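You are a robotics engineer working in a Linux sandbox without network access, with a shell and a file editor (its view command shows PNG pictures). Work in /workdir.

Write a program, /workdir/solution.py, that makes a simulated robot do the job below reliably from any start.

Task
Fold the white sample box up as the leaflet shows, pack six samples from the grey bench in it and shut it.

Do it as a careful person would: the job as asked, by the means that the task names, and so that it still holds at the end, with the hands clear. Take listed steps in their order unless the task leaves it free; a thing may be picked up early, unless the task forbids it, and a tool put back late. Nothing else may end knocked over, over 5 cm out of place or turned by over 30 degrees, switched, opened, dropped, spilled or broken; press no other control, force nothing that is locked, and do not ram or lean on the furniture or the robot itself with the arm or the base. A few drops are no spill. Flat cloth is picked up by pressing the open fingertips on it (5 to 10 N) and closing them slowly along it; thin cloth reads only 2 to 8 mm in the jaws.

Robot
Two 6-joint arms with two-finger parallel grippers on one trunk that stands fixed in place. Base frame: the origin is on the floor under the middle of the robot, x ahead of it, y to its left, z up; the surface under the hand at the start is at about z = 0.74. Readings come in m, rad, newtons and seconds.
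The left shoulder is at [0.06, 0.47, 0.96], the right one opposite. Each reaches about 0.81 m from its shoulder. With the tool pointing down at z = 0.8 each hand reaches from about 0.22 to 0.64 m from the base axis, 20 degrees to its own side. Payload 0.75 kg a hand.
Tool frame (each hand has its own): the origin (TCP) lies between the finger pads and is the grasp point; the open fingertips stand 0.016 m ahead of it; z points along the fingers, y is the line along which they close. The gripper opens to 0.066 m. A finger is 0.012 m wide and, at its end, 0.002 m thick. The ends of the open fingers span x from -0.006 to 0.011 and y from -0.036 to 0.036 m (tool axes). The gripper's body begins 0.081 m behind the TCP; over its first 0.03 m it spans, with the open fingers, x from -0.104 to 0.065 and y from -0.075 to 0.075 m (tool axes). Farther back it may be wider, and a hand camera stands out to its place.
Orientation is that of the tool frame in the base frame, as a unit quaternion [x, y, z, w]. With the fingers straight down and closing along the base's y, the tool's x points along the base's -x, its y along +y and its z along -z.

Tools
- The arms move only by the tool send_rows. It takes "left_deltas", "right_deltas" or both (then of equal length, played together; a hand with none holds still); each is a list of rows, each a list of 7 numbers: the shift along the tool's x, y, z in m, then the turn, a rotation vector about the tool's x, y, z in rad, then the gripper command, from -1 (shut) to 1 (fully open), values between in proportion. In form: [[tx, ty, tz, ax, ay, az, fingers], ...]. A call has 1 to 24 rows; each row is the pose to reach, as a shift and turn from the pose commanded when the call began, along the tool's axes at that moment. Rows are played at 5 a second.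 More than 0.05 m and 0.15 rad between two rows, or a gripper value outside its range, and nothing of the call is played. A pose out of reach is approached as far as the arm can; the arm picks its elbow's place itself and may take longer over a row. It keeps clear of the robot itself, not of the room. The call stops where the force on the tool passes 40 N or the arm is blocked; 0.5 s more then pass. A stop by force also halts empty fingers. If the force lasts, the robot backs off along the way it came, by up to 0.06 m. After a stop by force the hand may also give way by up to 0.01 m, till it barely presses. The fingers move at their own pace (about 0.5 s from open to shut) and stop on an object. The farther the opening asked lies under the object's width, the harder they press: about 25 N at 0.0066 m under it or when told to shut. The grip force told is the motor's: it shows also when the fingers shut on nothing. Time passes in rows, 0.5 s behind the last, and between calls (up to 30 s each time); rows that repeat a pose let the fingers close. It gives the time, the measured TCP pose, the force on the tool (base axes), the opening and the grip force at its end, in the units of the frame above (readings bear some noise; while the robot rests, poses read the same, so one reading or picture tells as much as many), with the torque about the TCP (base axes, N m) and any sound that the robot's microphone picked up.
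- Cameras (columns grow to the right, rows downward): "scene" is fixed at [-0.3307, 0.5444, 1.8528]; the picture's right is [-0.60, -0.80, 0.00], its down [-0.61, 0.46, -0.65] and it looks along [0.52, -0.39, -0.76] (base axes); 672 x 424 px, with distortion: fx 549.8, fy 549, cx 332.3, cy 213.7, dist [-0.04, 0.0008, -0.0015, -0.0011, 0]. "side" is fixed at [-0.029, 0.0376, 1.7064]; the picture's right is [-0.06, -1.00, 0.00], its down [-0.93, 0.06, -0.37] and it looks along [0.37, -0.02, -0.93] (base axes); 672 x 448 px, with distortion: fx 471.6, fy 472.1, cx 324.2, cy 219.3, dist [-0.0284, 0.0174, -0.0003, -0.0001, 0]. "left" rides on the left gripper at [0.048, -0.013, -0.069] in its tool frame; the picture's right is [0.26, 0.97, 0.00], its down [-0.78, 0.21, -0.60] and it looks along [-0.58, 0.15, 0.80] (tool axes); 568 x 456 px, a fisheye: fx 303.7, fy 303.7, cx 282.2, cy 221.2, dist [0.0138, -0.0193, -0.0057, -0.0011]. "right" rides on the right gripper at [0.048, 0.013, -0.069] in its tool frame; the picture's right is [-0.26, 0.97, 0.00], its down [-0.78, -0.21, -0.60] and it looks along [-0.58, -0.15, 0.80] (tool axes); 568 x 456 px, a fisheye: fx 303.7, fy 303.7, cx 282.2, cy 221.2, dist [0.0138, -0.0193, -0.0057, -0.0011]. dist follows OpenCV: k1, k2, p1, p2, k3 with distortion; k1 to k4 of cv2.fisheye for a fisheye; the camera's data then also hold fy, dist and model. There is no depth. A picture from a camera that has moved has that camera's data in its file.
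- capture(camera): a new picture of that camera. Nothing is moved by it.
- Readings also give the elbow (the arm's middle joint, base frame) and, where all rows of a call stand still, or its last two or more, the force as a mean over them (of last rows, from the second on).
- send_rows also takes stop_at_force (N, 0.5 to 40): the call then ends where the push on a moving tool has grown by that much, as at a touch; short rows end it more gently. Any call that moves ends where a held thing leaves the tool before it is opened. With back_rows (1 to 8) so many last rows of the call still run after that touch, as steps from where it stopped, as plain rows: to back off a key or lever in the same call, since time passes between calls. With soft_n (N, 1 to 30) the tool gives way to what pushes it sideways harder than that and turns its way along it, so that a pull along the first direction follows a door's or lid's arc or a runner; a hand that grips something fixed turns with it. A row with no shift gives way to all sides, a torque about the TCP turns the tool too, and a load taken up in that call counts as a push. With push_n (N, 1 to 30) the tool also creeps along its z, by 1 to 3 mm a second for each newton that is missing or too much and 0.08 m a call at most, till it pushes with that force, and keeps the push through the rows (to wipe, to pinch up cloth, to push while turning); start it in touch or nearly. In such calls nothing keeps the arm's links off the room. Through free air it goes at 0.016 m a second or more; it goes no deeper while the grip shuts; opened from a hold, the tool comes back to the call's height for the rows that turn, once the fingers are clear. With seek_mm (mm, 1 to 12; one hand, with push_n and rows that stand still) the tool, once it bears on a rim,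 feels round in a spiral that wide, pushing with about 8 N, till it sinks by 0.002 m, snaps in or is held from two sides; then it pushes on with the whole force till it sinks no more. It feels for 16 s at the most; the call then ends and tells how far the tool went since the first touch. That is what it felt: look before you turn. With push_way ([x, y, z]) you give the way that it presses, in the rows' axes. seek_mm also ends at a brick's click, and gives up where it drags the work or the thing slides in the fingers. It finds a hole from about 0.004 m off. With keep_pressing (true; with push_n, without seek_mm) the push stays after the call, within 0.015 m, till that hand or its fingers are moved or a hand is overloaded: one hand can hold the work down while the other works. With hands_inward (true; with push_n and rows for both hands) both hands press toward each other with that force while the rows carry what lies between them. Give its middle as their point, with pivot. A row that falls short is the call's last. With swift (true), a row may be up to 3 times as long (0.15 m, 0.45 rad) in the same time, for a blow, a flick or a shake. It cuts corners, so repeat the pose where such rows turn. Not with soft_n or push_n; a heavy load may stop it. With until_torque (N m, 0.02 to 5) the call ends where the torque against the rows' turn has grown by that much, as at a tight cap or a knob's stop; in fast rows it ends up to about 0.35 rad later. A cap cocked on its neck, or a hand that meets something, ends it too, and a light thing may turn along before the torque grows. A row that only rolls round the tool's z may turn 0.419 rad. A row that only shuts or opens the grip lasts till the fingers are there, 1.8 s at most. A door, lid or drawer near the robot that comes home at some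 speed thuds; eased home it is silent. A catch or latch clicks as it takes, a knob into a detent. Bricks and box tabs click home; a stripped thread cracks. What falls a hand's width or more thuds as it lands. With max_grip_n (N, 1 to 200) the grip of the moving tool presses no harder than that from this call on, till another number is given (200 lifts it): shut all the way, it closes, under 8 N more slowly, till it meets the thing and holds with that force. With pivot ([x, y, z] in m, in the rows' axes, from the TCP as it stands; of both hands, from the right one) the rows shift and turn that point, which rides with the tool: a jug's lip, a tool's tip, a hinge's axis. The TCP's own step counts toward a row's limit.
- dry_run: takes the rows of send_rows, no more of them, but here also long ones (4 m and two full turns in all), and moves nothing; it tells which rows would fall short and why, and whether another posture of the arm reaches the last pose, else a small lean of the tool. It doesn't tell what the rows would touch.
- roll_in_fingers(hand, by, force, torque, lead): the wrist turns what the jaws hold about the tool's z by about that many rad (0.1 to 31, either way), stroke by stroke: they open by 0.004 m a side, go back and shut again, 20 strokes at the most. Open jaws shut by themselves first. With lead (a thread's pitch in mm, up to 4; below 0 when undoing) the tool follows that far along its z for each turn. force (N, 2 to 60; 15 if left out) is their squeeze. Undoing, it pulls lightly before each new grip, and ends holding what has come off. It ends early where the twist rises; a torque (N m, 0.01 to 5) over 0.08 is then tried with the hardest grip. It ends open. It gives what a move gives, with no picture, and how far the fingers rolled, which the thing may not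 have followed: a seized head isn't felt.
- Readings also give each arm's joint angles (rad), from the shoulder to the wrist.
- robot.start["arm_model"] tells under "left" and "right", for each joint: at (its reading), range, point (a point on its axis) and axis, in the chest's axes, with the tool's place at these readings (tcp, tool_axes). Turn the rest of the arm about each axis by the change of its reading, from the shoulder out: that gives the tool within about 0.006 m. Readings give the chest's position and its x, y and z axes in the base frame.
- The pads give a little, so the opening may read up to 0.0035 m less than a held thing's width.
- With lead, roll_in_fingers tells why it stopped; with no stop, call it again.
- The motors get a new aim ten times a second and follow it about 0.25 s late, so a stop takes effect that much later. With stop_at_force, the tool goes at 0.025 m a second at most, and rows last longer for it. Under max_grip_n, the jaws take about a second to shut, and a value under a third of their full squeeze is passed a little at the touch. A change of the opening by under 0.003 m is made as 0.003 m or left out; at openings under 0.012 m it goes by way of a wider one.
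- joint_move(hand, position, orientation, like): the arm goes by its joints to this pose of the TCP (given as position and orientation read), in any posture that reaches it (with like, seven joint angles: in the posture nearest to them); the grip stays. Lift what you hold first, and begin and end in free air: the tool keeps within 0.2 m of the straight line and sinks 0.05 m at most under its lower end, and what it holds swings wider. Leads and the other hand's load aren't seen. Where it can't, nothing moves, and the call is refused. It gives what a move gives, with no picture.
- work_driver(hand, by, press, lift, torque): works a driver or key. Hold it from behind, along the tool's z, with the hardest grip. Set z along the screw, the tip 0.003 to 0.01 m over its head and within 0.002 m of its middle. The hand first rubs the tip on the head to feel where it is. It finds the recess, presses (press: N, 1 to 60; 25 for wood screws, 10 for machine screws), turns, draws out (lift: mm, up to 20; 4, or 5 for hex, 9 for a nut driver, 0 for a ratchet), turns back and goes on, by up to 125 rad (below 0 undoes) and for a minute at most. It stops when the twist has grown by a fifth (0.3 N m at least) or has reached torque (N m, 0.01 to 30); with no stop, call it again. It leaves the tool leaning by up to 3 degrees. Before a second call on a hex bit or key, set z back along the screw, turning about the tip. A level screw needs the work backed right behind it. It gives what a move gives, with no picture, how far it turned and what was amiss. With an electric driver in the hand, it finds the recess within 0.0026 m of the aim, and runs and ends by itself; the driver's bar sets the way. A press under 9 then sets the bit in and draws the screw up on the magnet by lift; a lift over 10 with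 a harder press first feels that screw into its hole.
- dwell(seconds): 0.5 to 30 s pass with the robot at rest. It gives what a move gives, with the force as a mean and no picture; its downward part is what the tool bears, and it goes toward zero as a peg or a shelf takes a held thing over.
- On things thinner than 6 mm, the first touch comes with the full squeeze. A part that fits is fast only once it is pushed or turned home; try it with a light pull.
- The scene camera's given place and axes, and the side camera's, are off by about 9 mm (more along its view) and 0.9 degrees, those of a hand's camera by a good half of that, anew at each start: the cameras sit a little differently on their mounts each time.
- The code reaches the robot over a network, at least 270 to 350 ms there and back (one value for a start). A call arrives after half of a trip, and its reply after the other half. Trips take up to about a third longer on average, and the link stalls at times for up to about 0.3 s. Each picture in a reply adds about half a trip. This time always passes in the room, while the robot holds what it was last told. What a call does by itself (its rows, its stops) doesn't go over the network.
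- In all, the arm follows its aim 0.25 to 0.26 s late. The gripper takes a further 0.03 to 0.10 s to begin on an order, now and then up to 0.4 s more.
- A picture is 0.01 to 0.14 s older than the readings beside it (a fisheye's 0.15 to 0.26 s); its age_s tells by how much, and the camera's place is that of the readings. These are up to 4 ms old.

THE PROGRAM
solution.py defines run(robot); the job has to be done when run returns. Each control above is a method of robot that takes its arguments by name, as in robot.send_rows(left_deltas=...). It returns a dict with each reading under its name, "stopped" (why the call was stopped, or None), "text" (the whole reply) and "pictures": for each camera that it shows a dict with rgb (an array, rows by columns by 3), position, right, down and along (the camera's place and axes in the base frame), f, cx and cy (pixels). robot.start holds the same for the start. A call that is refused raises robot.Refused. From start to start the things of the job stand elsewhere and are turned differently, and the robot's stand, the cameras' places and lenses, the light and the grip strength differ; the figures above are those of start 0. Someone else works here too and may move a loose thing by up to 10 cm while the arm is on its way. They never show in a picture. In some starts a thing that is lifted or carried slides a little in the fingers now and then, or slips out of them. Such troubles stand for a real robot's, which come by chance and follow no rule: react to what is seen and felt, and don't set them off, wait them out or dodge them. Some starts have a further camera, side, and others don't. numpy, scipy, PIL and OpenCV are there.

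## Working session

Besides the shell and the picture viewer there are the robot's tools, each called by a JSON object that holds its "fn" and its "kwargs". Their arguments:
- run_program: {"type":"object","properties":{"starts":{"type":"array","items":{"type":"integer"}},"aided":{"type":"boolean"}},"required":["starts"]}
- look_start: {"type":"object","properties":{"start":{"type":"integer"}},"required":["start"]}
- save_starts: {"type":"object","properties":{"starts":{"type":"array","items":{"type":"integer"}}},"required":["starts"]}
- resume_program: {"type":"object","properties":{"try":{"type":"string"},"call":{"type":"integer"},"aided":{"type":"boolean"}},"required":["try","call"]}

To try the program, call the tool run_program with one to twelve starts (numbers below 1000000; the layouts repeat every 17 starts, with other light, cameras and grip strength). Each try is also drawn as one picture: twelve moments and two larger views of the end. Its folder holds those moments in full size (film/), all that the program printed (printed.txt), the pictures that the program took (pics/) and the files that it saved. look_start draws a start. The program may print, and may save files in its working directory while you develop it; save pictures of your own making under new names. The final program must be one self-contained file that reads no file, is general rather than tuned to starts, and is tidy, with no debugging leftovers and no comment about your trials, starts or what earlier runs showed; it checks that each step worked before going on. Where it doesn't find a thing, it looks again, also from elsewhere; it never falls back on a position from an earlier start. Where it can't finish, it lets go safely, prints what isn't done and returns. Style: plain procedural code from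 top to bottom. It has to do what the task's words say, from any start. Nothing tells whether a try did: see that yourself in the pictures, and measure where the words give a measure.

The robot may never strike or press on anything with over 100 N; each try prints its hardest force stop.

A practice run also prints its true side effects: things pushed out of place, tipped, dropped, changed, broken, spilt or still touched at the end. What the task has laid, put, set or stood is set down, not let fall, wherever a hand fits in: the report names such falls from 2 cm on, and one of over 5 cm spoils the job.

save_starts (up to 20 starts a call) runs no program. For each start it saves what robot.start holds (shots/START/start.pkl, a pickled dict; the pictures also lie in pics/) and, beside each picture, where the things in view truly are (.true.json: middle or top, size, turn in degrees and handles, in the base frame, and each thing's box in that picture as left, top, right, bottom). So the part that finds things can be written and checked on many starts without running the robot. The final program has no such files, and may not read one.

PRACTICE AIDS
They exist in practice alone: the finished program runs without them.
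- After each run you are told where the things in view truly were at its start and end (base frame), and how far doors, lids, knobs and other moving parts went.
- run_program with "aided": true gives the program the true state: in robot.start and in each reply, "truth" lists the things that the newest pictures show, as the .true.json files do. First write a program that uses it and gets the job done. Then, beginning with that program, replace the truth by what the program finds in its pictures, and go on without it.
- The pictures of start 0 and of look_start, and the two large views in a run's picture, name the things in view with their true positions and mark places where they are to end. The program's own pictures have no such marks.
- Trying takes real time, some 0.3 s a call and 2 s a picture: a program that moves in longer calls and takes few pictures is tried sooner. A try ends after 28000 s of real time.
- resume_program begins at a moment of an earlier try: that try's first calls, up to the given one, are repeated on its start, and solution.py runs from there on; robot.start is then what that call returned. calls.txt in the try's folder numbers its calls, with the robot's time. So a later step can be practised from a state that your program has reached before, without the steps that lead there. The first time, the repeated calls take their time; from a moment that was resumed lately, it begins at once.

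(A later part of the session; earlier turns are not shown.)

```bash
cd /workdir; cat src/d_job.py
```

```text
# ---------------------------------------------------------------- looking

def look(camera):
    """Take a picture and bring the estimate into line with it."""
    pic = picture(camera)
    result = fit(pic, box_edges, card_step, (12, 8, 5, 3, 3), best_guess(pic))
    if result["good"].sum() > 30:
        accept(result)
    return pic


def on_box(x, y, z=0):
    return put(box_pose(), np.array([x, y, z]) * MM)


def box_way(x, y, z=0):
    return box_pose()[:3, :3] @ unit([x, y, z])


def own_side(hand):
    return np.sign(SHOULDER[hand][1])


def withdraw(hand):
    travel(hand, pose_at([0.33, 0.33 * own_side(hand), 0.98], -Z, Y))


def survey():
    """Find the blank, and learn from it where the hands and cameras truly are."""
    pics = [prepare(name, pic) for name, pic in S["robot"].start["pictures"].items()]
    for pic in pics:
        if pic["camera"] in HANDS:
            accept(fit(pic, finger_edges, finger_step, (20, 12, 6, 3, 3), noise=1))
    S["x"][SLOT["box"]] = [0, 0, 0, 0.4, 0.2, 0]
    search_box(pics, range(-60, 61, 4))
    for hand in HANDS:
        swing(hand, where(hand))
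    withdraw("right")
    for target, along, closing in (((0, 0), (0, 0, -1), Y), ((0, 30), (0, -0.3, -1), X), ((-20, 20), (0.4, 0, -1), X + Y), ((0, 0), (0, -0.2, -1), Y - X)):
        travel("left", view_pose("left", on_box(*target), 0.21, along, closing))
        look("left")
    withdraw("left")
    for along, closing in (((0.3, 0.6, -1), Y - X), ((0.2, 0.7, -1), Y), ((0.3, 0.4, -1), 0.3 * Y - X)):
        travel("right", view_pose("right", on_box(0, -110), 0.25, along, closing))
        look("right")


# ---------------------------------------------------------------- samples

BODY = np.array([(x, y, z) for z, xs, ys in ((-76, (-22, 22), (-75, 75)), (-69, (65,), (-25, 25)), (-85, (-104,), (-22, 22)))
                 for x in xs for y in ys]) * MM


def room_gap(T):
    """How far the hand's body keeps from the robot's platform and from the leaflet."""
    x, y, z = put(T, BODY).T
    return min(np.maximum(x - 0.18, z - 0.83).min(), np.maximum(0.585 + 0.55 * (z - BENCH) - x, -0.12 - y).min())


def reach_slack(hand, T):
    q = solve(hand, T, None)
    return slack(q) - 20 * np.linalg.norm(true_tool(hand, q)[:3, 3] - T[:3, 3])


def find_samples():
    """All six samples, from as many views as it takes."""
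    found = []
    for x, y in ((0.44, -0.12), (0.53, -0.33), (0.54, -0.06), (0.36, -0.08), (0.4, -0.33), (0.62, -0.2), (0.44, 0.02), (0.3, -0.2)):
        target = np.array([x, y, BENCH])
        outward = unit((target - SHOULDER["right"]) * [1, 1, 0])
        travel("right", view_pose("right", target, 0.3, -Z + 0.1 * outward, np.cross(Z, outward)), JAW)
        for T in samples_in(picture("right")):
            found = [F for F in found if np.linalg.norm(F[:3, 3] - T[:3, 3]) > 0.035] + [T]
        if len(found) == 6:
            return found
    raise Stuck(f"I see {len(found)} samples, not six")


def sample_grip(sample, others):
    """The handiest grip on a sample, as a pose in its frame; None if it is out of reach."""
    best, grip = 0, None
    for yaw in (0, 90, 180, 270):
        for lean in range(-30, 31, 10):
            for roll in (-8, 0, 8):
                R = turn(Z, yaw) @ turn(X, lean) @ turn(Y, roll)
                G = pose_at(Z * 0.008, -R[:, 2], R[:, 0])
                T = sample @ G
                fingers = put(T, [TIP + Y * 0.037, TIP - Y * 0.037])
                free = min([(abs(put(inv(O), fingers))[:, :2] - SAMPLE[:2] / 2).max(1).min() for O in others], default=1)
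                score = 100 - abs(lean) / 2 - 2 * abs(roll) - 20 * (yaw % 180 > 0) - 5000 * max(0, 0.01 - free) - 40 * (T[0, 0] > 0)
                if score > best and room_gap(T) > 0.015 and reach_slack("right", T) > 0.08:
                    best, grip = score, G
    return grip


def see_sample(sample):
    """The sample nearest to where this one was, in a new picture; None if there is none about."""
    seen = [T for T in samples_in(picture("right")) if np.linalg.norm(T[:3, 3] - sample[:3, 3]) < 0.03]
    if seen:
        return seen[0] if seen[0][:3, 0] @ sample[:3, 0] > 0 else seen[0] @ frame(turn(Z, 180))


def holding():
    return 0.038 < S["reply"]["right_width"] < 0.06 and S["reply"]["right_grasp_force"] > 5


def pick(sample, others):
    """Take a sample with the right hand. Gives the grip, or None if that failed."""
    grip = sample_grip(sample, others)
    if grip is None:
        towards = unit((SHOULDER["right"] - sample[:3, 3]) * [1, 1, 0])
        T = pose_at(sample[:3, 3] + Z * (SAMPLE[2] + 0.004), -towards - Z, np.cross(-towards, -Z))
        travel("right", shifted(T, Z * 0.015), 0.016)
        slide({"right": T}, frame(p=towards * 0.08), 7)
        return None
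    travel("right", shifted(sample @ grip, Z * 0.06), JAW, 0.07)
    sample = see_sample(sample)
    if sample is None:
        return None
    T = sample @ grip
    rows = [row(P) for P in between(meant("right"), shifted(T, Z * 0.025), 0.015) + between(shifted(T, Z * 0.025), T, 0.008)]
    play({"right": rows + [row(T)] + [row(T, 0)] * 4})
    if holding():
        return grip
    play({"right": [row(meant("right"), JAW)] * 2})


def set_down(T, height):
    """Carry the held sample to a tool pose and let go. False if it was lost on the way."""
    travel("right", shifted(T, Z * 0.012), height=height)
    held, width = holding(), S["reply"]["right_width"]
    if held:
        play({"right": [row(shifted(T, Z * 0.005)), row(T), row(T, force=-3 * Z), row(T, force=-3 * Z)] + [row(T, min(JAW, width + 0.01))] * 3})
    return held


def clear_bench():
    """Put the samples aside, so that the box can come to where both hands reach it."""
    samples = find_samples()
    spots = [frame(turn(Z, 0), [x, y, BENCH]) for y in (-0.375, -0.295) for x in (0.59, 0.51, 0.43, 0.35)]
    for _ in range(20):
        samples.sort(key=lambda T: np.linalg.norm(T[:3, 3] - [0.4, -0.35, BENCH]))
        todo = [T for T in samples if T[1, 3] > -0.28]
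        if not todo:
            return
        sample, others = todo[0], [T for T in samples if T is not todo[0]]
        grip = pick(sample, others)
        if grip is not None:
            places = [spot @ frame(turn(Z, yaw)) for spot in spots for yaw in (0, 180, 90, 270)
                      if all(np.linalg.norm(spot[:3, 3] - T[:3, 3]) > 0.072 for T in others)]
            place = next(P for P in places if reach_slack("right", P @ grip) > 0.1 and (P @ grip)[0, 0] < 0.5)
            if set_down(place @ grip, 0.045):
                samples = others + [place]
                continue
        samples = find_samples()
    raise Stuck("the samples could not be put aside")


# ---------------------------------------------------------------- holding and sliding the box

def slide(poses, motion, press):
    """Press fingertips on something, {hand: pose}, and carry them through a motion along the bench."""
    count = max(len(between(T, motion @ T, 0.012, 2.5)) for T in poses.values())
    paths = {}
    for hand, A in poses.items():
        B = motion @ A
        way = unit(B[:3, 3] - A[:3, 3])
        rows = [row(blend(meant(hand), A, t)) for t in (0.3, 0.55, 0.75, 0.9, 1)] + [row(A, force=-Z * press * k) for k in (0.5, 1, 1)]
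        rows += [row(blend(A, B, t), force=(0.4 * way - Z) * press) for t in np.linspace(0, 1, count + 1)[1:]]
        paths[hand] = rows + [row(B, force=-Z * press)] * 2 + [row(shifted(B, Z * up)) for up in (0, 0.01, 0.025)]
    play(paths)


def pin_pose(hand, x, y, lean, height=3):
    side = own_side(hand)
    return pose_at(on_box(x, y, height + 5 * np.sin(np.radians(lean))), turn(box_way(-side, 0), lean) @ -Z, box_way(side, 0))


def pin(hand, x, y, lean=30, press=18, height=3, opening=0.06, stalk=-1):
    """Hold the card down with both fingertips."""
    travel(hand, shifted(flipped(pin_pose(hand, x, y, lean, height), stalk * own_side(hand) * Y), Z * 0.02), opening)
    look(hand)
    T = flipped(pin_pose(hand, x, y, lean, height), stalk * own_side(hand) * Y)
    play({hand: [row(P) for P in between(meant(hand), T, 0.006)] + [row(T, force=-Z * press * k) for k in (0.3, 0.6, 1)]})
    S["pins"][hand] = S["aim"][hand], 2 * S["opening"][hand] / JAW - 1


def unpin(hand):
    del S["pins"][hand]
    T = meant(hand)
    play({hand: [row(T, force=-Z * 8), row(T)] + [row(shifted(T, Z * up)) for up in (0.008, 0.02)]})


def shift_box(hand, x, y):
    """Slide the box square to the robot, with its base's middle at x, y. Turning it takes both hands."""
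    for _ in range(6):
        travel(hand, shifted(pin_pose(hand, 0, 0, 20), Z * 0.04), JAW)
        look(hand)
        centre, askew = on_box(0, 0), abs(S["x"][SLOT["box"]][2]) > np.radians(2.5)
        if not askew and np.linalg.norm(centre[:2] - [x, y]) < 0.008:
            return
        if askew and centre[1] < 0.115:
            poses = {"left": pin_pose("left", 0, 190, 15), "right": pin_pose("right", 0, -10, 30)}
            for each, T in poses.items():
                travel(each, shifted(T, Z * 0.03), JAW)
            goal = frame(p=[x, y, BENCH])
        else:
            poses = {hand: pin_pose(hand, 0, 0, 20)}
            goal = frame(box_pose()[:3, :3], [min(x, centre[0]) if askew else x, y, BENCH])
        slide(poses, goal @ inv(box_pose()), 10)
        S["x"][SLOT["box"]] = [0, 0, rotvec(goal[:3, :3])[2], *goal[:2, 3], 0]
        forget_box(0.008, 3)
        for each in set(poses) - {hand}:
            withdraw(each)
    raise Stuck("the box would not slide")


# ---------------------------------------------------------------- flaps that lie flat

# name: the crease's point to work at, the way out to the free edge, the flap's depth
FLAPS = {"left side": ((-96.5, 40), (-1, 0), 45), "right side": ((96.5, 40), (1, 0), 45), "front wall": ((0, -81.5), (0, -1), 94),
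         "left lid wing": ((-92.5, 245), (-1, 0), 36.2), "right lid wing": ((92.5, 245), (1, 0), 36.2), "lid flap": ((40, 279.5), (0, 1), 36.1)}


def ray(out, degrees):
    """The direction that many degrees up and over from `out`."""
    return out * np.cos(np.radians(degrees)) + Z * np.sin(np.radians(degrees))


def set_fold(name, degrees, spread):
    S["x"][fold_slot(name)] = np.radians(degrees)
    loosen(fold_slot(name), np.radians(spread))


def rub_up(hand, name, hinge, top, back, stalk, lean=0, follow=0.6, grip=4):
    """Carry a flap's edge up about a crease by `top` degrees, and down again to `back`. True if it held.

    The jaws shut with little force, so that one fingertip bears steadily on the edge."""
    point, way, depth = FLAPS[name]
    width = 0.048

    def rub(angle, opening=0.0, lift=0.0, down=0.0):
        out, pivot, slope = box_way(*way), on_box(*hinge, 1.5), fold_angles()[name]
        tip = on_box(*point, 1.5) + (ray(out, slope) * depth + ray(out, slope - 90) * 1.5) * MM
        tip[2] = max(tip[2] - 0.008, BENCH + (0.1 + 5 * np.sin(np.radians(lean))) * MM) + lift * MM
        force = (ray(out, angle + 90) * min(angle / 12, 1) * 0.25 / ((tip - pivot) @ out) - ray(out, angle) * 5) * (opening == 0)
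        tip, R = put(about(pivot, np.cross(out, Z), angle), tip), turn(np.cross(out, Z), follow * angle)
        T = flipped(finger_at(tip, R @ turn(box_way(-own_side(hand), 0), lean) @ ray(out, 263), R @ -out, width), stalk)
        return row(T, opening, force - Z * down, tip)

    wide = width + 0.008
    travel(hand, *rub(0, wide, 30)[:2], height=0.06)
    look(hand)
    hover = rub(0, wide, 5)[0]
    move(hand, hover, step=0.01)
    settle(hand, hover)
    flat = fold_angles()[name] < 5
    play({hand: [rub(0, wide, 2), rub(0, wide)] + [rub(0, wide, down=2 * flat)] * 2})
    play({hand: [rub(0, down=2 * flat)] * 4}, max_grip_n=grip)
    if flat:
        play({hand: [rub(0, down=down) for down in (10, 20, 20)]})
    tell("pressed", hand)
    play({hand: [rub(0, down=down * flat) for down in (10, 4, 0)] + [rub(angle) for angle in np.linspace(0, top / 3, 7)[1:]]})
    tell("third", hand)
    if S["reply"][hand + "_width"] > 0.004:
        play({hand: [rub(angle) for angle in np.linspace(top / 3, top, 9)[1:]]})
    held = S["reply"][hand + "_width"] > 0.004
    tell(f"rub {top}", hand)
    if held:
        play({hand: [rub(angle) for angle in np.linspace(top, back, 10)[1:]]})
    T = meant(hand)
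    play({hand: [row(T, JAW)] * 3 + [row(shifted(T, Z * 0.02))]}, max_grip_n=200)
    tell("rest", hand)
    return held


def press_over(hand, name, stalk, top, press):
    """Push a started flap over with the inner face of one finger."""
    point, way, depth = FLAPS[name]
    opening = 0.05

    def push(angle, force=0.0, gap=0.0):
        out, origin = box_way(*way), on_box(*point, 1.5)
        reach = np.interp(angle, [70, 100], [min(12, depth * np.sin(np.radians(first)) - 0.5), 11])
        tip = origin + (ray(out, angle) * depth + ray(out, angle - 90) * 1.5 - ray(out, max(angle, 85)) * reach + out * gap) * MM
        T = flipped(finger_at(tip, ray(out, np.interp(angle, [30, 90], [262, 268])), -out, opening), stalk)
        return row(T, opening, ray(out, np.interp(angle, [15, 40, 60, 180], [175, 150, 155, 270])) * force, tip)

    first = fold_angles()[name]
    travel(hand, shifted(push(first, gap=5)[0], Z * 0.04), opening)
    look(hand)
    first = fold_angles()[name]
    rows = [row(P) for P in between(meant(hand), push(first, gap=5)[0], 0.01)] + [push(first, gap=5), push(first, gap=2)]
    play({hand: rows + [push(first, 3), push(first, 6)]})
    tell("touch", hand)
    play({hand: [push(angle, 7) for angle in np.arange(first, 90, 6)]})
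    tell("upright", hand)
    play({hand: [push(angle, 5) for angle in np.linspace(90, 135, 10)]})
    play({hand: [push(angle, np.interp(angle, [135, top], [5, press])) for angle in [*np.linspace(141, top, 6), top, top]]})
    tell(f"over {top}", hand)
    rest = 0.6 * (top - 13)
    play({hand: [push(angle, 5 * (angle - rest) / (top - rest)) for angle in np.linspace(top, rest - 10, 10)]})
    set_fold(name, rest, 8)
    forget_box(0.001, 0.5)
    move(hand, shifted(meant(hand), Z * 0.04), step=0.015)
    tell("rest", hand)


# ---------------------------------------------------------------- ears and the double front wall

# corners of the last 28 mm of a finger
FINGER = np.array([(3.5 + way * (5 + 0.34 * back), -thick, 16 - back) for back in (0, 28) for way in (-1, 1) for thick in (0.087 * back, 1.5 + 0.45 * back)]) * MM


def on_panel(name, point, **changes):
    """A point of the flat blank (mm) on this panel, and the panel's axes, with some folds at other angles."""
    T = panel_frames(box_pose(), dict(fold_angles(), **{key.replace("_", " "): angle for key, angle in changes.items()}))[name]
    return put(T, np.array(point) * MM), T[:3, :3]


def sweep_ear(hand, name, top=160, stalk=-1):
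    """Swing an ear in with one fingertip, low down, so that the side stays as it is."""
    across, along = (1 if "right" in name else -1), (1 if "back" in name else -1)
    opening, fingers = 0.05, turn(box_way(-own_side(hand), 0), 26) @ -Z

    def push(angle, force=0.0, gap=0.0):
        spot, axes = on_panel(name, (across * 110, along * 123, 0), **{name: angle})
        T = finger_at(spot, fingers, box_way(-across, 0), opening)
        corners = put(T, FINGER - Y * opening / 2)
        return row(flipped(shifted(T, -axes[:, 2] * (((corners - spot) @ axes[:, 2]).max() + gap)), stalk * own_side(hand) * Y), opening, axes[:, 2] * force)

    travel(hand, shifted(push(fold_angles()[name], gap=0.02)[0], Z * 0.045), opening)
    look(hand)
    first = fold_angles()[name]
    rows = [row(P) for P in between(meant(hand), push(first, gap=0.02)[0], 0.012)] + [push(first, gap=0.01)]
    play({hand: rows + [push(angle, 1.5) for angle in np.arange(first, 60, 8)]})
    tell(f"{name} 60", hand)
    play({hand: [push(angle, 1.5) for angle in np.linspace(60, top, 12)] + [push(top, 1.5)]})
    tell(f"{name} {top}", hand)
    play({hand: [push(angle) for angle in np.linspace(top, 85, 5)] + [row(shifted(push(75)[0], Z * up)) for up in (0.015, 0.04)]})
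    set_fold(name, 0.6 * (top - 13), 8)
    tell("rest", hand)


def roll_front(hand):
    """Raise the front wall and roll the inner wall over the ears with the leading finger, till the jaws pinch both."""
    out = box_way(0, -1)
    outside = on_box(0, -83.5) @ out

    def push(front, roll, force=0.0, gap=0.0, pinch=0.0):
        angle, top = front + roll, np.clip(roll - 13, roll / 2, 90)
        edge, axes = on_panel("inner wall", (0, -175.5, 0), front_wall=front, wall_top=top, inner_wall=roll - top)
        lean = np.interp(angle, [30, 90], [32, 0])
        slope = max(angle, 114 - lean)
        reach = min(0.01, (edge[2] - BENCH - 0.003) / max(0.1, np.sin(np.radians(min(slope, 90)))))
        tip = edge - ray(out, slope) * reach + out * gap - axes[:, 2] * np.interp(angle, [180, 240], [0.001, 0])
        opening = np.clip(outside - tip @ out + np.interp(angle, [150, 180, 210], [0.015, 0.006, 0]) - pinch, 0, JAW) * (angle > 130)
        T = flipped(finger_at(tip, ray(out, 270 - lean), out, opening), X)
        return row(T, opening, ray(out, 180 + front - np.interp(angle, [30, 90], [30, 0])) * force, tip)

    def along(*stops):
        return [push(*stop, 4) for a, b in zip(stops, stops[1:]) for stop in np.linspace(a, b, int(np.ptp([sum(a), sum(b)]) / 6) + 2)[1:]]

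    angles = fold_angles()
    front, roll = angles["front wall"], angles["wall top"] + angles["inner wall"]
    travel(hand, shifted(push(front, roll, gap=0.008)[0], Z * 0.03), 0)
    look(hand)
    angles = fold_angles()
    front, roll = angles["front wall"], angles["wall top"] + angles["inner wall"]
    rows = [row(P) for P in between(meant(hand), push(front, roll, gap=0.008)[0], 0.008)] + [push(front, roll, gap=gap) for gap in (0.008, 0.004, 0)]
    play({hand: rows + [push(front, roll, 4)] + along((front, roll), (35, 22))})
    tell("scooped", hand)
    play({hand: along((35, 22), (40, 60), (50, 85), (70, 85), (87, 85), (89, 110), (90, 135))})
    tell("rolled", hand)
    checkpoint("rolled")



def latch(hand):
    """Pinch the double wall together and tilt the hand, so that the tabs ride over the base into their slots."""
    out = box_way(0, -1)

    def pinch(width, tilt, height, opening=None, force=3):
        T = flipped(finger_at(on_box(0, -83.5, height), ray(out, 270 - tilt), -out, width * MM), X)
        return row(T, width * MM if opening is None else opening, -out * force)

    for _ in range(4):
        play({hand: [pinch(*p) for p in ((33, -2, 24), (31, -4, 19), (29, -6, 14), (28, -8, 10), (28, -8, 10))]})
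        play({hand: [pinch(width, tilt, 13, 0) for width, tilt in ((24, -8), (20, -8), (18, -8), (15, -4), (13, 0), (11, 4), (11, 4))]})
        tell("pinched", hand)
        if S["reply"][hand + "_width"] < 0.012:
            break
    play({hand: [pinch(11, tilt, 13, 0) for tilt in (0, -4, -8)] + [pinch(11, -4, 16, 0.025, 0)] * 3})
    move(hand, shifted(meant(hand), Z * 0.06), step=0.015)
    for name in ("front wall", "wall top", "inner wall", "left side", "right side", "left front ear", "right front ear"):
        set_fold(name, 90, 2)
    tell("latched", hand)
```

```bash
cd /workdir; cat src/x_dev.py exp.py; cat build.sh res.py
```

```text
import pickle
np.set_printoptions(precision=1, suppress=True, linewidth=200)
LOG = []
RESUME = None
FROM = None
TR = {}
SHOWN = {}


def truth(reply=None):
    for t in (reply or S["reply"]).get("truth", []):
        if t["name"].startswith("white sample box"):
            TR[t["name"][17:] or "base"] = dict(t, clock=S["reply"]["clock"])
    now = S["reply"]["clock"]
    if all(TR.get(n, {}).get("clock") == now for n in ("base", "lid")) and TR.get("back wall", {}).get("clock") != now:
        b = TR["base"]
        d = (np.array(TR["lid"]["pivot"]) - b["centre"]) @ turn(Z, b["yaw"])
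        TR["back wall"] = dict(now=np.degrees(np.arctan2(d[2], d[1] - 0.0815)), clock=now)
    return TR


def true_angles():
    return {n: t["now"] for n, t in truth().items() if "now" in t}


def tell(label, hand=None, names=()):
    if OFFLINE:
        return OFFLINE(label)
    t = truth()
    if "base" not in t:
        return print(f"{S['reply']['clock']:.0f}s {label}")
    b = t["base"]
    s = f"{S['reply']['clock']:.0f}s {label}: box {b['centre'][0]*1000:.0f},{b['centre'][1]*1000:.0f},{b['yaw']:.0f}" + (f" t{b['tilt']}" if b["tilt"] else "") + " " + " ".join(
        "".join(w[0] for w in n.split()) + ("" if v["clock"] == S["reply"]["clock"] else "?") + f"={v['now']:.0f}" for n, v in t.items() if "now" in v and (abs(v["now"] - SHOWN.get(n, 0)) > 1.4 or n in names) and not SHOWN.update({n: v["now"]}))
    fmt = lambda v, d=1: ",".join(f"{x:.{d}f}" for x in v)
    for h in ([hand] if isinstance(hand, str) else hand or []):
        B = inv(box_pose())
        s += f" |{h[0]} {fmt(put(B @ where(h), TIP) * 1000, 0)} lag {fmt((put(B @ where(h), TIP) - put(B @ meant(h), TIP)) * 1000)} w{S['reply'][h + '_width'] * 1000:.1f} g{S['reply'][h + '_grasp_force']:.0f} F{fmt(np.array(S['reply'][h + '_force']) @ B[:3, :3].T, 0)}"
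    print(s)


_note = note
def note(reply):
    _note(reply)
    for line in reply["text"].split("\n"):
        if line and not line.startswith(("left_", "right_", "chest", "clock", "left joints", "right joints", "stops so far")):
            print("   ##", line[:200])
    if ABORT and (reply["stopped"] and "left the tool" not in reply["stopped"] or any("out of reach" in k for k in reply)):
        tell("STOP", HANDS)
        raise RuntimeError("stop")
    LOG.append(dict(r={k: v for k, v in reply.items() if k != "pictures"}, q=dict(S["q"]), aim=dict(S["aim"]), goal=dict(S["goal"])))
    return reply


_picture = picture
def picture(name):
    reply = S["robot"].capture(camera=name)
    truth(reply)
    if CHEAT:
        b = TR.get("base")
        if b and any(t["name"] == "white sample box" for t in reply["truth"]):
            e = S["x"][SLOT["box"]]
            if abs(e[3:5] - b["centre"][:2]).max() > 0.0012 or abs(np.degrees(e[2]) - b["yaw"]) > 0.8:
                e[2:5] = np.radians(b["yaw"]), *b["centre"][:2]
            i = np.arange(116, 119)
            S["P"][i] = 0; S["P"][:, i] = 0; S["P"][i, i] = np.square([0.005, 0.0005, 0.0005])
        for n, a in true_angles().items():
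            if n in FOLDS:
                i = fold_slot(n)
                if any(t["name"] == "white sample box " + n for t in reply["truth"]) or TR[n]["clock"] == S["reply"]["clock"]:
                    S["x"][i] = np.radians(a); S["P"][i] = 0; S["P"][:, i] = 0; S["P"][i, i] = 1e-4
    pic = prepare(name, reply["pictures"][name])
    LOG.append(dict(pic={k: v for k, v in pic.items() if k != "grey"}, x=S["x"].copy(), P=S["P"].copy(), truth=reply.get("truth"), mount=S["mount"], clock=S["reply"]["clock"]))
    return pic


def dump():
    pickle.dump(LOG, open("log.pkl", "wb"))


def cheat(*names):
    for n, a in true_angles().items():
        if n in FOLDS and (n in names or not names) and TR[n]["clock"] == S["reply"]["clock"]:
            S["x"][fold_slot(n)] = np.radians(a)


_look = look
def look(camera):
    pic = _look(camera)
    t = truth().get("base")
    if t and not OFFLINE:
        e = S["x"][SLOT["box"]]
        f = fold_angles()
        bad = " ".join("".join(w[0] for w in n.split()) + f"{f[n]:.0f}/{v:.0f}" for n, v in true_angles().items() if n in f and abs(f[n] - v) > 3)
        d = (e[3:5] - t["centre"][:2]) * 1000
        if bad or abs(d).max() > 2.5 or VERBOSE:
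            print(f"   look {camera} err {d[0]:.0f},{d[1]:.0f},{np.degrees(e[2]) - t['yaw']:.1f} {bad}")
        if abs(d).max() > 12 and ABORT:
            raise RuntimeError("look error")
    return pic


OFFLINE = VERBOSE = CHEAT = False
ABORT = True


class Counting:
    def __init__(self, robot):
        self.robot, self.start, self.Refused = robot, robot.start, robot.Refused

    def __getattr__(self, name):
        def call(**kw):
            CALLS[0] += 1
            return getattr(self.robot, name)(**kw)
        return call


CALLS = [0]
CKPT = {}


def checkpoint(label):
    CKPT[label] = (CALLS[0], pickle.dumps({k: v for k, v in S.items() if k != "robot"}), pickle.dumps(TR))
    print("ckpt", label, CALLS[0])


def restore(robot):
    import base64, zlib
    CALLS[0], state, tr = pickle.loads(zlib.decompress(base64.b64decode(RESUME)))
    S.update(pickle.loads(state), robot=robot)
    TR.update(pickle.loads(tr))
    S.setdefault('pins', {}); S.setdefault('adrift', set(HANDS))


def run(robot):
    robot = Counting(robot)
    try:
        if RESUME:
            restore(robot)
        experiment(robot)
    finally:
        checkpoint('end')
        dump()
        pickle.dump(CKPT, open("ckpt.pkl", "wb"))


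CENTRES = np.array([(.417,.175),(.374,.135),(.465,.236),(.448,.249),(.448,.206),(.485,.177),(.41,.166),(.389,.145),(.353,.279),(.435,.215),(.404,.239),(.48,.226),(.533,.207),(.498,.181),(.397,.266),(.396,.194),(.404,.22)])


def layout(robot):
    return int(np.linalg.norm(CENTRES - truth(robot.start)["base"]["centre"][:2], axis=1).argmin())


def two_tips(a, b, xdir):
    y = unit(b - a)
    return pose_at((a + b) / 2, np.cross(xdir, y), y), np.linalg.norm(b - a)


def tip_on(hand, panel, out):
    """Trailing fingertip's inner corner in the panel's flat frame (true angles)."""
    a = dict(fold_angles(), **{n: v for n, v in true_angles().items() if n in FOLDS})
    T, w = where(hand), S["reply"][hand + "_width"]
    p = max((put(T, TIP + Y * k * w / 2) for k in (-1, 1)), key=lambda p: p @ out)
    return put(inv(panel_frames(box_pose(), a)[panel]), p) * 1000, (p[2] - BENCH) * 1000


CHEAT = True


def folded(name, **changes):
    """The frame of a panel, with some folds at other angles."""
    return panel_frames(box_pose(), dict(fold_angles(), **{key.replace("_", " "): angle for key, angle in changes.items()}))[name]


def stages(*stops, step=5):
    """Even steps through a list of tuples of angles."""
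    return [p for a, b in zip(stops, stops[1:]) for p in np.linspace(a, b, int(abs(np.subtract(b, a)).max() / step) + 2)[1:]]


def lid_push(wall, lid, s, force=0.0, gap=0.0, x=-20):
    spot, axes = on_panel("lid", (x, 126.5 + s, 0), back_wall=wall, lid=lid)
    phi = wall + lid
    e = np.interp(phi, [60, 180], [35, 52])
    T = flipped(pose_at(spot, -ray(box_way(0, 1), e), box_way(1, 0)), -Y)
    T = shifted(T, -axes[:, 2] * (gap + 0.005 * abs(np.cos(np.radians(phi - e)))))
    return row(T, 0.05, axes[:, 2] * force)


def hold(hand, T, opening, force):
    play({hand: [row(T, opening, force)] * 2})
    S["pins"][hand] = S["aim"][hand], 2 * opening / JAW - 1


def front_grip():
    return flipped(pose_at(on_box(0, -77.5, 20), -Z, box_way(0, 1)), X)


def grip_front():
    travel("right", shifted(front_grip(), Z * 0.05), 0.04)
    look("right")
    T = front_grip()
    play({"right": [row(P) for P in between(meant("right"), T, 0.01)] + [row(T)] + [row(T, 0)] * 4})
    hold("right", T, 0, -Z * 8)
    tell("held", "right")


def raise_lid():
    out = box_way(0, 1)

    def fork(chord, slope, depth):
        edge = on_box(-30, 81.5, 1.5) + ray(out, chord) * 0.232
        tip = edge + ray(out, 180 + max(slope, chord)) * depth * MM
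        return row(flipped(finger_at(tip, ray(out, 180 + slope), ray(out, 90 + slope), JAW), X), JAW)

    travel("left", *fork(12, 28, -25)[:2])
    T = meant("right")
    tipped = [row(about(on_box(0, -83), box_way(1, 0), angle) @ T, 0, -Z * 8) for angle in np.linspace(0, 17, 8)]
    play({"right": tipped})
    hold("right", *tipped[-1][:2], -Z * 8)
    tell("tipped", "right")
    print([t["centre"] for n, t in truth().items() if n == "lid flap"])
    play({"left": [fork(12, 28, depth) for depth in np.linspace(-25, 45, 7)]})
    tell("in", "left")
    play({"right": tipped[::-1]})
    hold("right", T, 0, -Z * 8)
    tell("down", "right")
    play({"left": [fork(*p) for p in stages((12, 28, 45), (30, 38, 50), (60, 45, 55))]})
    tell("60", "left")
    play({"left": [fork(*p) for p in stages((60, 45, 55), (TOP, 58, 60))]})
    tell("up", HANDS)
    checkpoint("up")
    play({"left": [fork(*p) for p in stages((TOP, 58, 60), (60, 50, 45), (45, 45, 20), (45, 45, -30), step=8)]})
    set_fold("back wall", 42, 5)
    set_fold("lid", 2, 3)
    tell("rest", "left")
    if not OFFLINE and true_angles()["back wall"] < 30:
        raise Stuck("lid")


def bend_in_air(name, spot, along, stalk, stops):
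    """Take a flap of the raised lid by its faces and carry it through (back wall, flap) angles."""
    G = pose_at(np.array([*spot, 1.5]) * MM, along, Z * stalk)

    def grip(wall, angle, back=0.0):
        return folded(name, back_wall=wall, **{name: angle}) @ G @ frame(p=-Z * back)

    picture("scene")
    now = fold_angles()
    travel("left", grip(now["back wall"], now[name], 0.05), 0.05, height=0.22)
    look("left")
    now = fold_angles()
    first = now["back wall"], now[name]
    play({"left": [row(grip(*first, back)) for back in (0.05, 0.04, 0.03, 0.02, 0.01, 0, 0)] + [row(grip(*first), 0)] * 4})
    tell("gripped", "left")
    play({"left": [row(grip(*p)) for p in stages(first, *stops[:-1])]})
    tell("bent", "left")
    play({"left": [row(grip(*p)) for p in stages(*stops[-2:])] + [row(grip(*stops[-1]), 0.025)] * 3 + [row(grip(*stops[-1], back)) for back in (0.015, 0.03, 0.05)]})
    set_fold("back wall", stops[-1][0], 4)
    set_fold(name, stops[-1][1], 4)
    tell("rest", "left")


def carry_box(x, y):
    T = meant("right")
    del S["pins"]["right"]
    goal = frame(turn(Z, -10), [x, y, BENCH])
    end = goal @ inv(box_pose()) @ T
    play({"right": [row(P, 0, -Z * 2) for P in between(T, end, 0.01, 2)] + [row(end, 0, -Z * 2)] + [row(end, 0.04)] * 3 + [row(shifted(end, Z * up)) for up in (0.02, 0.04, 0.06)]})
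    S["x"][SLOT["box"]] = [0, 0, np.radians(-10), x, y, 0]
    forget_box(0.004, 2)
    tell("carried")


def pack():
    samples = [frame(p=[x, y, BENCH]) for x, y in ((0.59, -0.294), (0.509, -0.294), (0.591, -0.37), (0.511, -0.37), (0.43, -0.371), (0.349, -0.372))]
    travel("right", view_pose("right", on_box(0, 0), 0.22, -Z + 0.2 * Y, box_way(1, 0)))
    look("right")
    for x, y in ((55, 35), (-54, 35), (1, 35), (55, -31), (-54, -31), (1, -31)):
        sample = samples.pop(0)
        grip = flipped(pose_at(Z * 0.012, -Z, X), -Y)
        travel("right", shifted(sample @ grip, Z * 0.06), JAW, 0.07)
        if not OFFLINE:
            sample = see_sample(sample)
        T = sample @ grip
        rows = [row(P) for P in between(meant("right"), shifted(T, Z * 0.025), 0.015) + between(shifted(T, Z * 0.025), T, 0.008)]
        play({"right": rows + [row(T)]})
        settle("right", T)
        play({"right": [row(T, 0)] * 4})
        travel("right", shifted(box_pose() @ frame(p=np.array([x, y, 3]) * MM) @ grip, Z * 0.052), height=0.068)
        look("right")
        T, width = box_pose() @ frame(p=np.array([x, y, 3]) * MM) @ grip, S["reply"]["right_width"]
        play({"right": [row(P) for P in between(meant("right"), shifted(T, Z * 0.003), 0.009)] + [row(T), row(T)]})
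        play({"right": [row(T, width + 0.004)] * 3 + [row(shifted(T, Z * up)) for up in (0.005, 0.012, 0.03, 0.05)]})
    travel("right", view_pose("right", on_box(0, 0), 0.22, -Z + 0.2 * Y, box_way(1, 0)))
    look("right")
    if not OFFLINE:
        print([(put(inv(box_pose()), t["centre"]) * 1000).round().tolist() for t in S["robot"].capture(camera="right")["truth"] if t["name"] == "sample"])


def lid_folds(theta):
    wall = min(90, 180 - theta - np.interp(theta, [80, 145], [10, 0]))
    return dict(back_wall=wall, lid=180 - theta - wall)


def near_corner(theta, wing, depth, slope, push=0.0, gap=0.0):
    folds = dict(lid_folds(theta), left_lid_wing=wing)
    inner, lid = on_panel("lid", (-62, 241.5, 0), **folds)
    outer, axes = on_panel("left lid wing", (-92.5 - depth, 241.5, 0), **folds)
    across = unit(inner - outer)
    T = flipped(pose_at((inner + outer) / 2, -np.cross(across, np.cross(ray(box_way(0, 1), slope), across)), across), -Y)
    T = shifted(T, -lid[:, 2] * (gap + 0.005 * abs(T[:3, 0] @ lid[:, 2])))
    return row(T, np.linalg.norm(inner - outer), axes[:, 2] * push + lid[:, 2] * 1.5 * (gap == 0))


def near_wing(theta, wing, push=0.0, gap=0.0):
    folds, width = dict(lid_folds(theta), left_lid_wing=wing), 0.064
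    lid = folded("lid", **folds)
    outer, axes = on_panel("left lid wing", (-121.5, 243.5, 0), **folds)
    x, y, z = put(inv(lid), outer)
    across = unit(put(lid, [x + np.sqrt(width ** 2 - (z + 0.006) ** 2), y, -0.006]) - outer)
    T = flipped(finger_at(outer - axes[:, 2] * gap, -np.cross(across, np.cross(ray(box_way(0, 1), 62), across)), across, width), -Y)
    return row(T, width, box_way(1, 0) * push, outer)


def far_wing(theta, wing, push=0.0, back=0.0, opening=0.0):
    G = pose_at(np.array([118.5, 246.5, 1.5]) * MM, turn(Z, -ALPHA) @ -Y, Z * STALK)
    return row(folded("right lid wing", right_lid_wing=wing, **lid_folds(theta)) @ G @ frame(p=-Z * back), opening, box_way(-1, 0) * push)


def behind(hand, way):
    """How far the fingertips are short of where they are meant to be, along a direction."""
    return (put(meant(hand), TIP) - put(where(hand), TIP)) @ way


ALPHA, STALK = 37, 1


def front_corner(theta, flap, behind, depth, push=0.0):
    folds = dict(lid_folds(theta), lid_flap=flap)
    upper = on_panel("lid", (45, 279.5 - behind, 0), **folds)[0]
    lower, axes = on_panel("lid flap", (45, 279.5 + depth, 0), **folds)
    T = flipped(pose_at((upper + lower) / 2, np.cross(box_way(1, 0), lower - upper), lower - upper), X)
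    return row(T, np.linalg.norm(lower - upper), axes[:, 2] * push)


def shut():
    stop = flipped(pin_pose("right", 0, -86, 40, 30), -Y)
    travel("right", shifted(stop, box_way(0, -1) * 0.02), 0.05)
    travel("left", shifted(near_corner(163, 5, 35, 42)[0], box_way(0, 1) * 0.05), 0.064, height=0.17)
    move("right", stop, step=0.008)
    play({"left": [near_corner(*p) for p in stages((163, 5, 35, 42), (120, 5, 35, 45), (90, 5, 35, 55), (70, 20, 35, 60), (53, 35, 34, 62))]})
    tell("leaning", HANDS)
    set_fold("back wall", 90, 2)
    set_fold("lid", 37, 2)
    look("left")
    checkpoint("leaning")
    wings_in()


def wings_in():
    move("right", shifted(meant("right"), box_way(0, -1, 1) * 0.03))
    travel("right", far_wing(53, 50, 0, 0.06)[0], 0.04, height=0.06)
    look("right")
    now = fold_angles()
    theta, wing = 180 - now["back wall"] - now["lid"], now["right lid wing"]
    play({"right": [far_wing(theta, wing, 0, back, 0.04) for back in (0.05, 0.04, 0.03, 0.02, 0.01, 0, 0)] + [far_wing(theta, wing)] * 4})
    tell("gripped", "right")

    def squeeze(*stops, step=5):
        path = stages(*stops, step=step)
        play({"left": [near_wing(p[0], p[1], p[3]) for p in path], "right": [far_wing(p[0], p[2], p[3]) for p in path]})
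        tell(f"wings {np.round(stops[-1], 1)}", HANDS)

    T = near_wing(theta, 40)
    play({"left": [row(P, T[1]) for P in between(meant("left"), T[0], 0.005, 4)]})
    push = 5.5
    squeeze((theta, 40, wing, 0), (53, 50, 60, 0), (53, 98, 95, push))
    for theta in (53, 53, 53, 48, 44, 39, 34):
        short = behind("left", box_way(1, 0)) + behind("right", box_way(-1, 0))
        before, push = (180 - 90 - fold_angles()["lid"], 98, 95, push), np.clip(push + 300 * short, 2, 12)
        squeeze(before, (theta, 98, 95, push), (theta, 98, 95, push), step=2.5)
        set_fold("lid", 90 - theta, 2)
    squeeze((34, 98, 95, push), (34, 88, 90, 0.7 * push), (34, 80, 88, 0))
    T = near_corner(34, 55, 30, 60)
    play({"left": [row(P, T[1]) for P in between(meant("left"), T[0], 0.005, 4)] + [T]})
    tell("left on lid", HANDS)
    play({"right": [far_wing(34, 90, 0, 0, 0.008)] * 3 + [far_wing(34, 90, 0, back, 0.008) for back in (0.01, 0.025, 0.05, 0.075)]})
    tell("right out", HANDS)
    play({"left": [near_corner(*p) for p in stages((34, 55, 30, 60, 0), (22, 55, 26, 58, 0), step=3)]})
    tell("22", "left")
    set_fold("lid", 68, 2)
    set_fold("left lid wing", 88, 2)
    set_fold("right lid wing", 88, 2)
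    checkpoint("half")
    play({"left": [near_corner(22, 55, 26, 58, 0, gap) for gap in (0.003, 0.008, 0.015, 0.015)]})
    tell("lifted", "left")
    play({"left": [near_corner(22, 55, 26, 58, 0, gap) for gap in (0.008, 0.003, 0, 0)]})
    tell("22", "left")


def tuck_in():
    look("right")
    T, opening, _ = front_corner(22, 45, 30, 28)
    travel("right", shifted(T, Z * 0.03), opening, height=0.14)
    move("right", T, step=0.008)
    tell("on lid", HANDS)
    move("left", shifted(meant("left"), box_way(0, 0.7, 1) * 0.05))
    stop = flipped(pin_pose("left", -20, 86, 45, 33), -Y)
    travel("left", shifted(stop, box_way(0, 1) * 0.02), 0.05, height=0.11)
    move("left", stop, step=0.006)
    tell("backed", HANDS)
    play({"right": [front_corner(*p) for p in stages((22, 45, 30, 28, 0), (22, 56, 30, 27, 0), (21, 108, 26, 24, 7))]})
    tell("tuck", HANDS)
    play({"right": [front_corner(*p) for p in stages((21, 108, 26, 24, 7), (9, 106, 26, 21, 7), step=2)]})
    tell("tuck in", HANDS)
    checkpoint("in")
    upper = on_panel("lid", (45, 253.5, 0), **lid_folds(9))[0]

    def press(theta, lean, force=0.0, up=0.0):
        spot = on_panel("lid", (45, 253.5, 0), **lid_folds(theta))[0] + Z * up
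        return row(flipped(finger_at(spot, ray(box_way(0, 1), 270 + lean), box_way(0, -1), 0.05), X), 0.05, -Z * force, spot)

    play({"right": [press(*p) for p in stages((9, 35), (8, 5), (0, -5), step=4)] + [press(0, -5, force) for force in (4, 8, 12, 12)]})
    tell("shut", HANDS)
    play({"right": [press(0, -5, force) for force in (6, 0)] + [press(0, -5, 0, up) for up in (0.005, 0.02, 0.06)]})
    tell("let go", HANDS)
    move("left", shifted(meant("left"), box_way(0, 1, 1) * 0.05))
    withdraw("left")
    withdraw("right")
    tell("end")
    S["reply"] = S["robot"].dwell(seconds=10)
    tell("later")


def experiment(robot):
    if FROM == "raised":
        bend_in_air("left lid wing", (-117.5, 250), (0.24, -0.97, 0), A[0], ((42, 98), (42, 52)))
        bend_in_air("right lid wing", (117.5, 250), (-0.24, -0.97, 0), A[1], ((42, 98), (42, 52)))
        bend_in_air("lid flap", (-30, 301), (0, -1, 0), A[2], ((24, 112), (36, 60)))
        carry_box(0.41, -0.12)
        checkpoint("carried")
    if FROM in ("raised", "carried"):
        pack()
        checkpoint("packed")
    if FROM == "end":
        S["goal"]["right"] = S["q"]["right"]
        S["aim"] = {h: told(h, S["q"][h] - joint_lags(h, S["q"][h])[0]) for h in HANDS}
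        S["adrift"] = set(HANDS)
        move("right", shifted(where("right"), Z * 0.06), step=0.01)
        travel("right", view_pose("right", on_box(0, 0), 0.22, -Z + 0.2 * Y, box_way(1, 0)))
        look("right")
        checkpoint("packed")
    if FROM == "leaning":
        wings_in()
    elif FROM != "half":
        shut()
    tuck_in()


A = [-1, -1, -1]
TOP = 100
LEAN = 20


def offline(robot):
    global FROM, TOP, LEAN
    TOP, LEAN = map(float, sys.argv[7:9])
    FROM = "raised"
    A[:] = map(int, sys.argv[3:6])
    S["x"][SLOT["box"]] = [0, 0, 0, float(sys.argv[6]), -0.055, 0]
    withdraw("left"); withdraw("right")
    for name in ("front wall", "wall top", "inner wall", "left side", "right side", "left front ear", "right front ear", "left back ear", "right back ear"):
        set_fold(name, 90, 2)
    set_fold("back wall", 35, 1)
    grip_front()
    S["fakehold"] = 1
    experiment(robot)
#!/bin/bash
cd /workdir; cat src/[a-w]*_*.py src/x_dev.py ${1:-exp.py} > solution.py; python3 -m py_compile solution.py
# python3 res.py RUN START LABEL : build solution.py that resumes from that checkpoint
import sys,glob,pickle,base64,zlib,subprocess
subprocess.run(['./build.sh']+sys.argv[4:])
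d=glob.glob(f'runs/{int(sys.argv[1]):03d}_start{sys.argv[2]}')[0]
c=pickle.load(open(d+'/ckpt.pkl','rb'))[sys.argv[3]]
st=pickle.loads(c[1]); st['reply']={k:v for k,v in st['reply'].items() if k!='pictures'}
c=(c[0],pickle.dumps(st),c[2])
open('solution.py','a').write(f'\n\nRESUME = "{base64.b64encode(zlib.compress(pickle.dumps(c))).decode()}"\nFROM = "{sys.argv[3]}"\n')
print('try',d[5:],'call',c[0])
```

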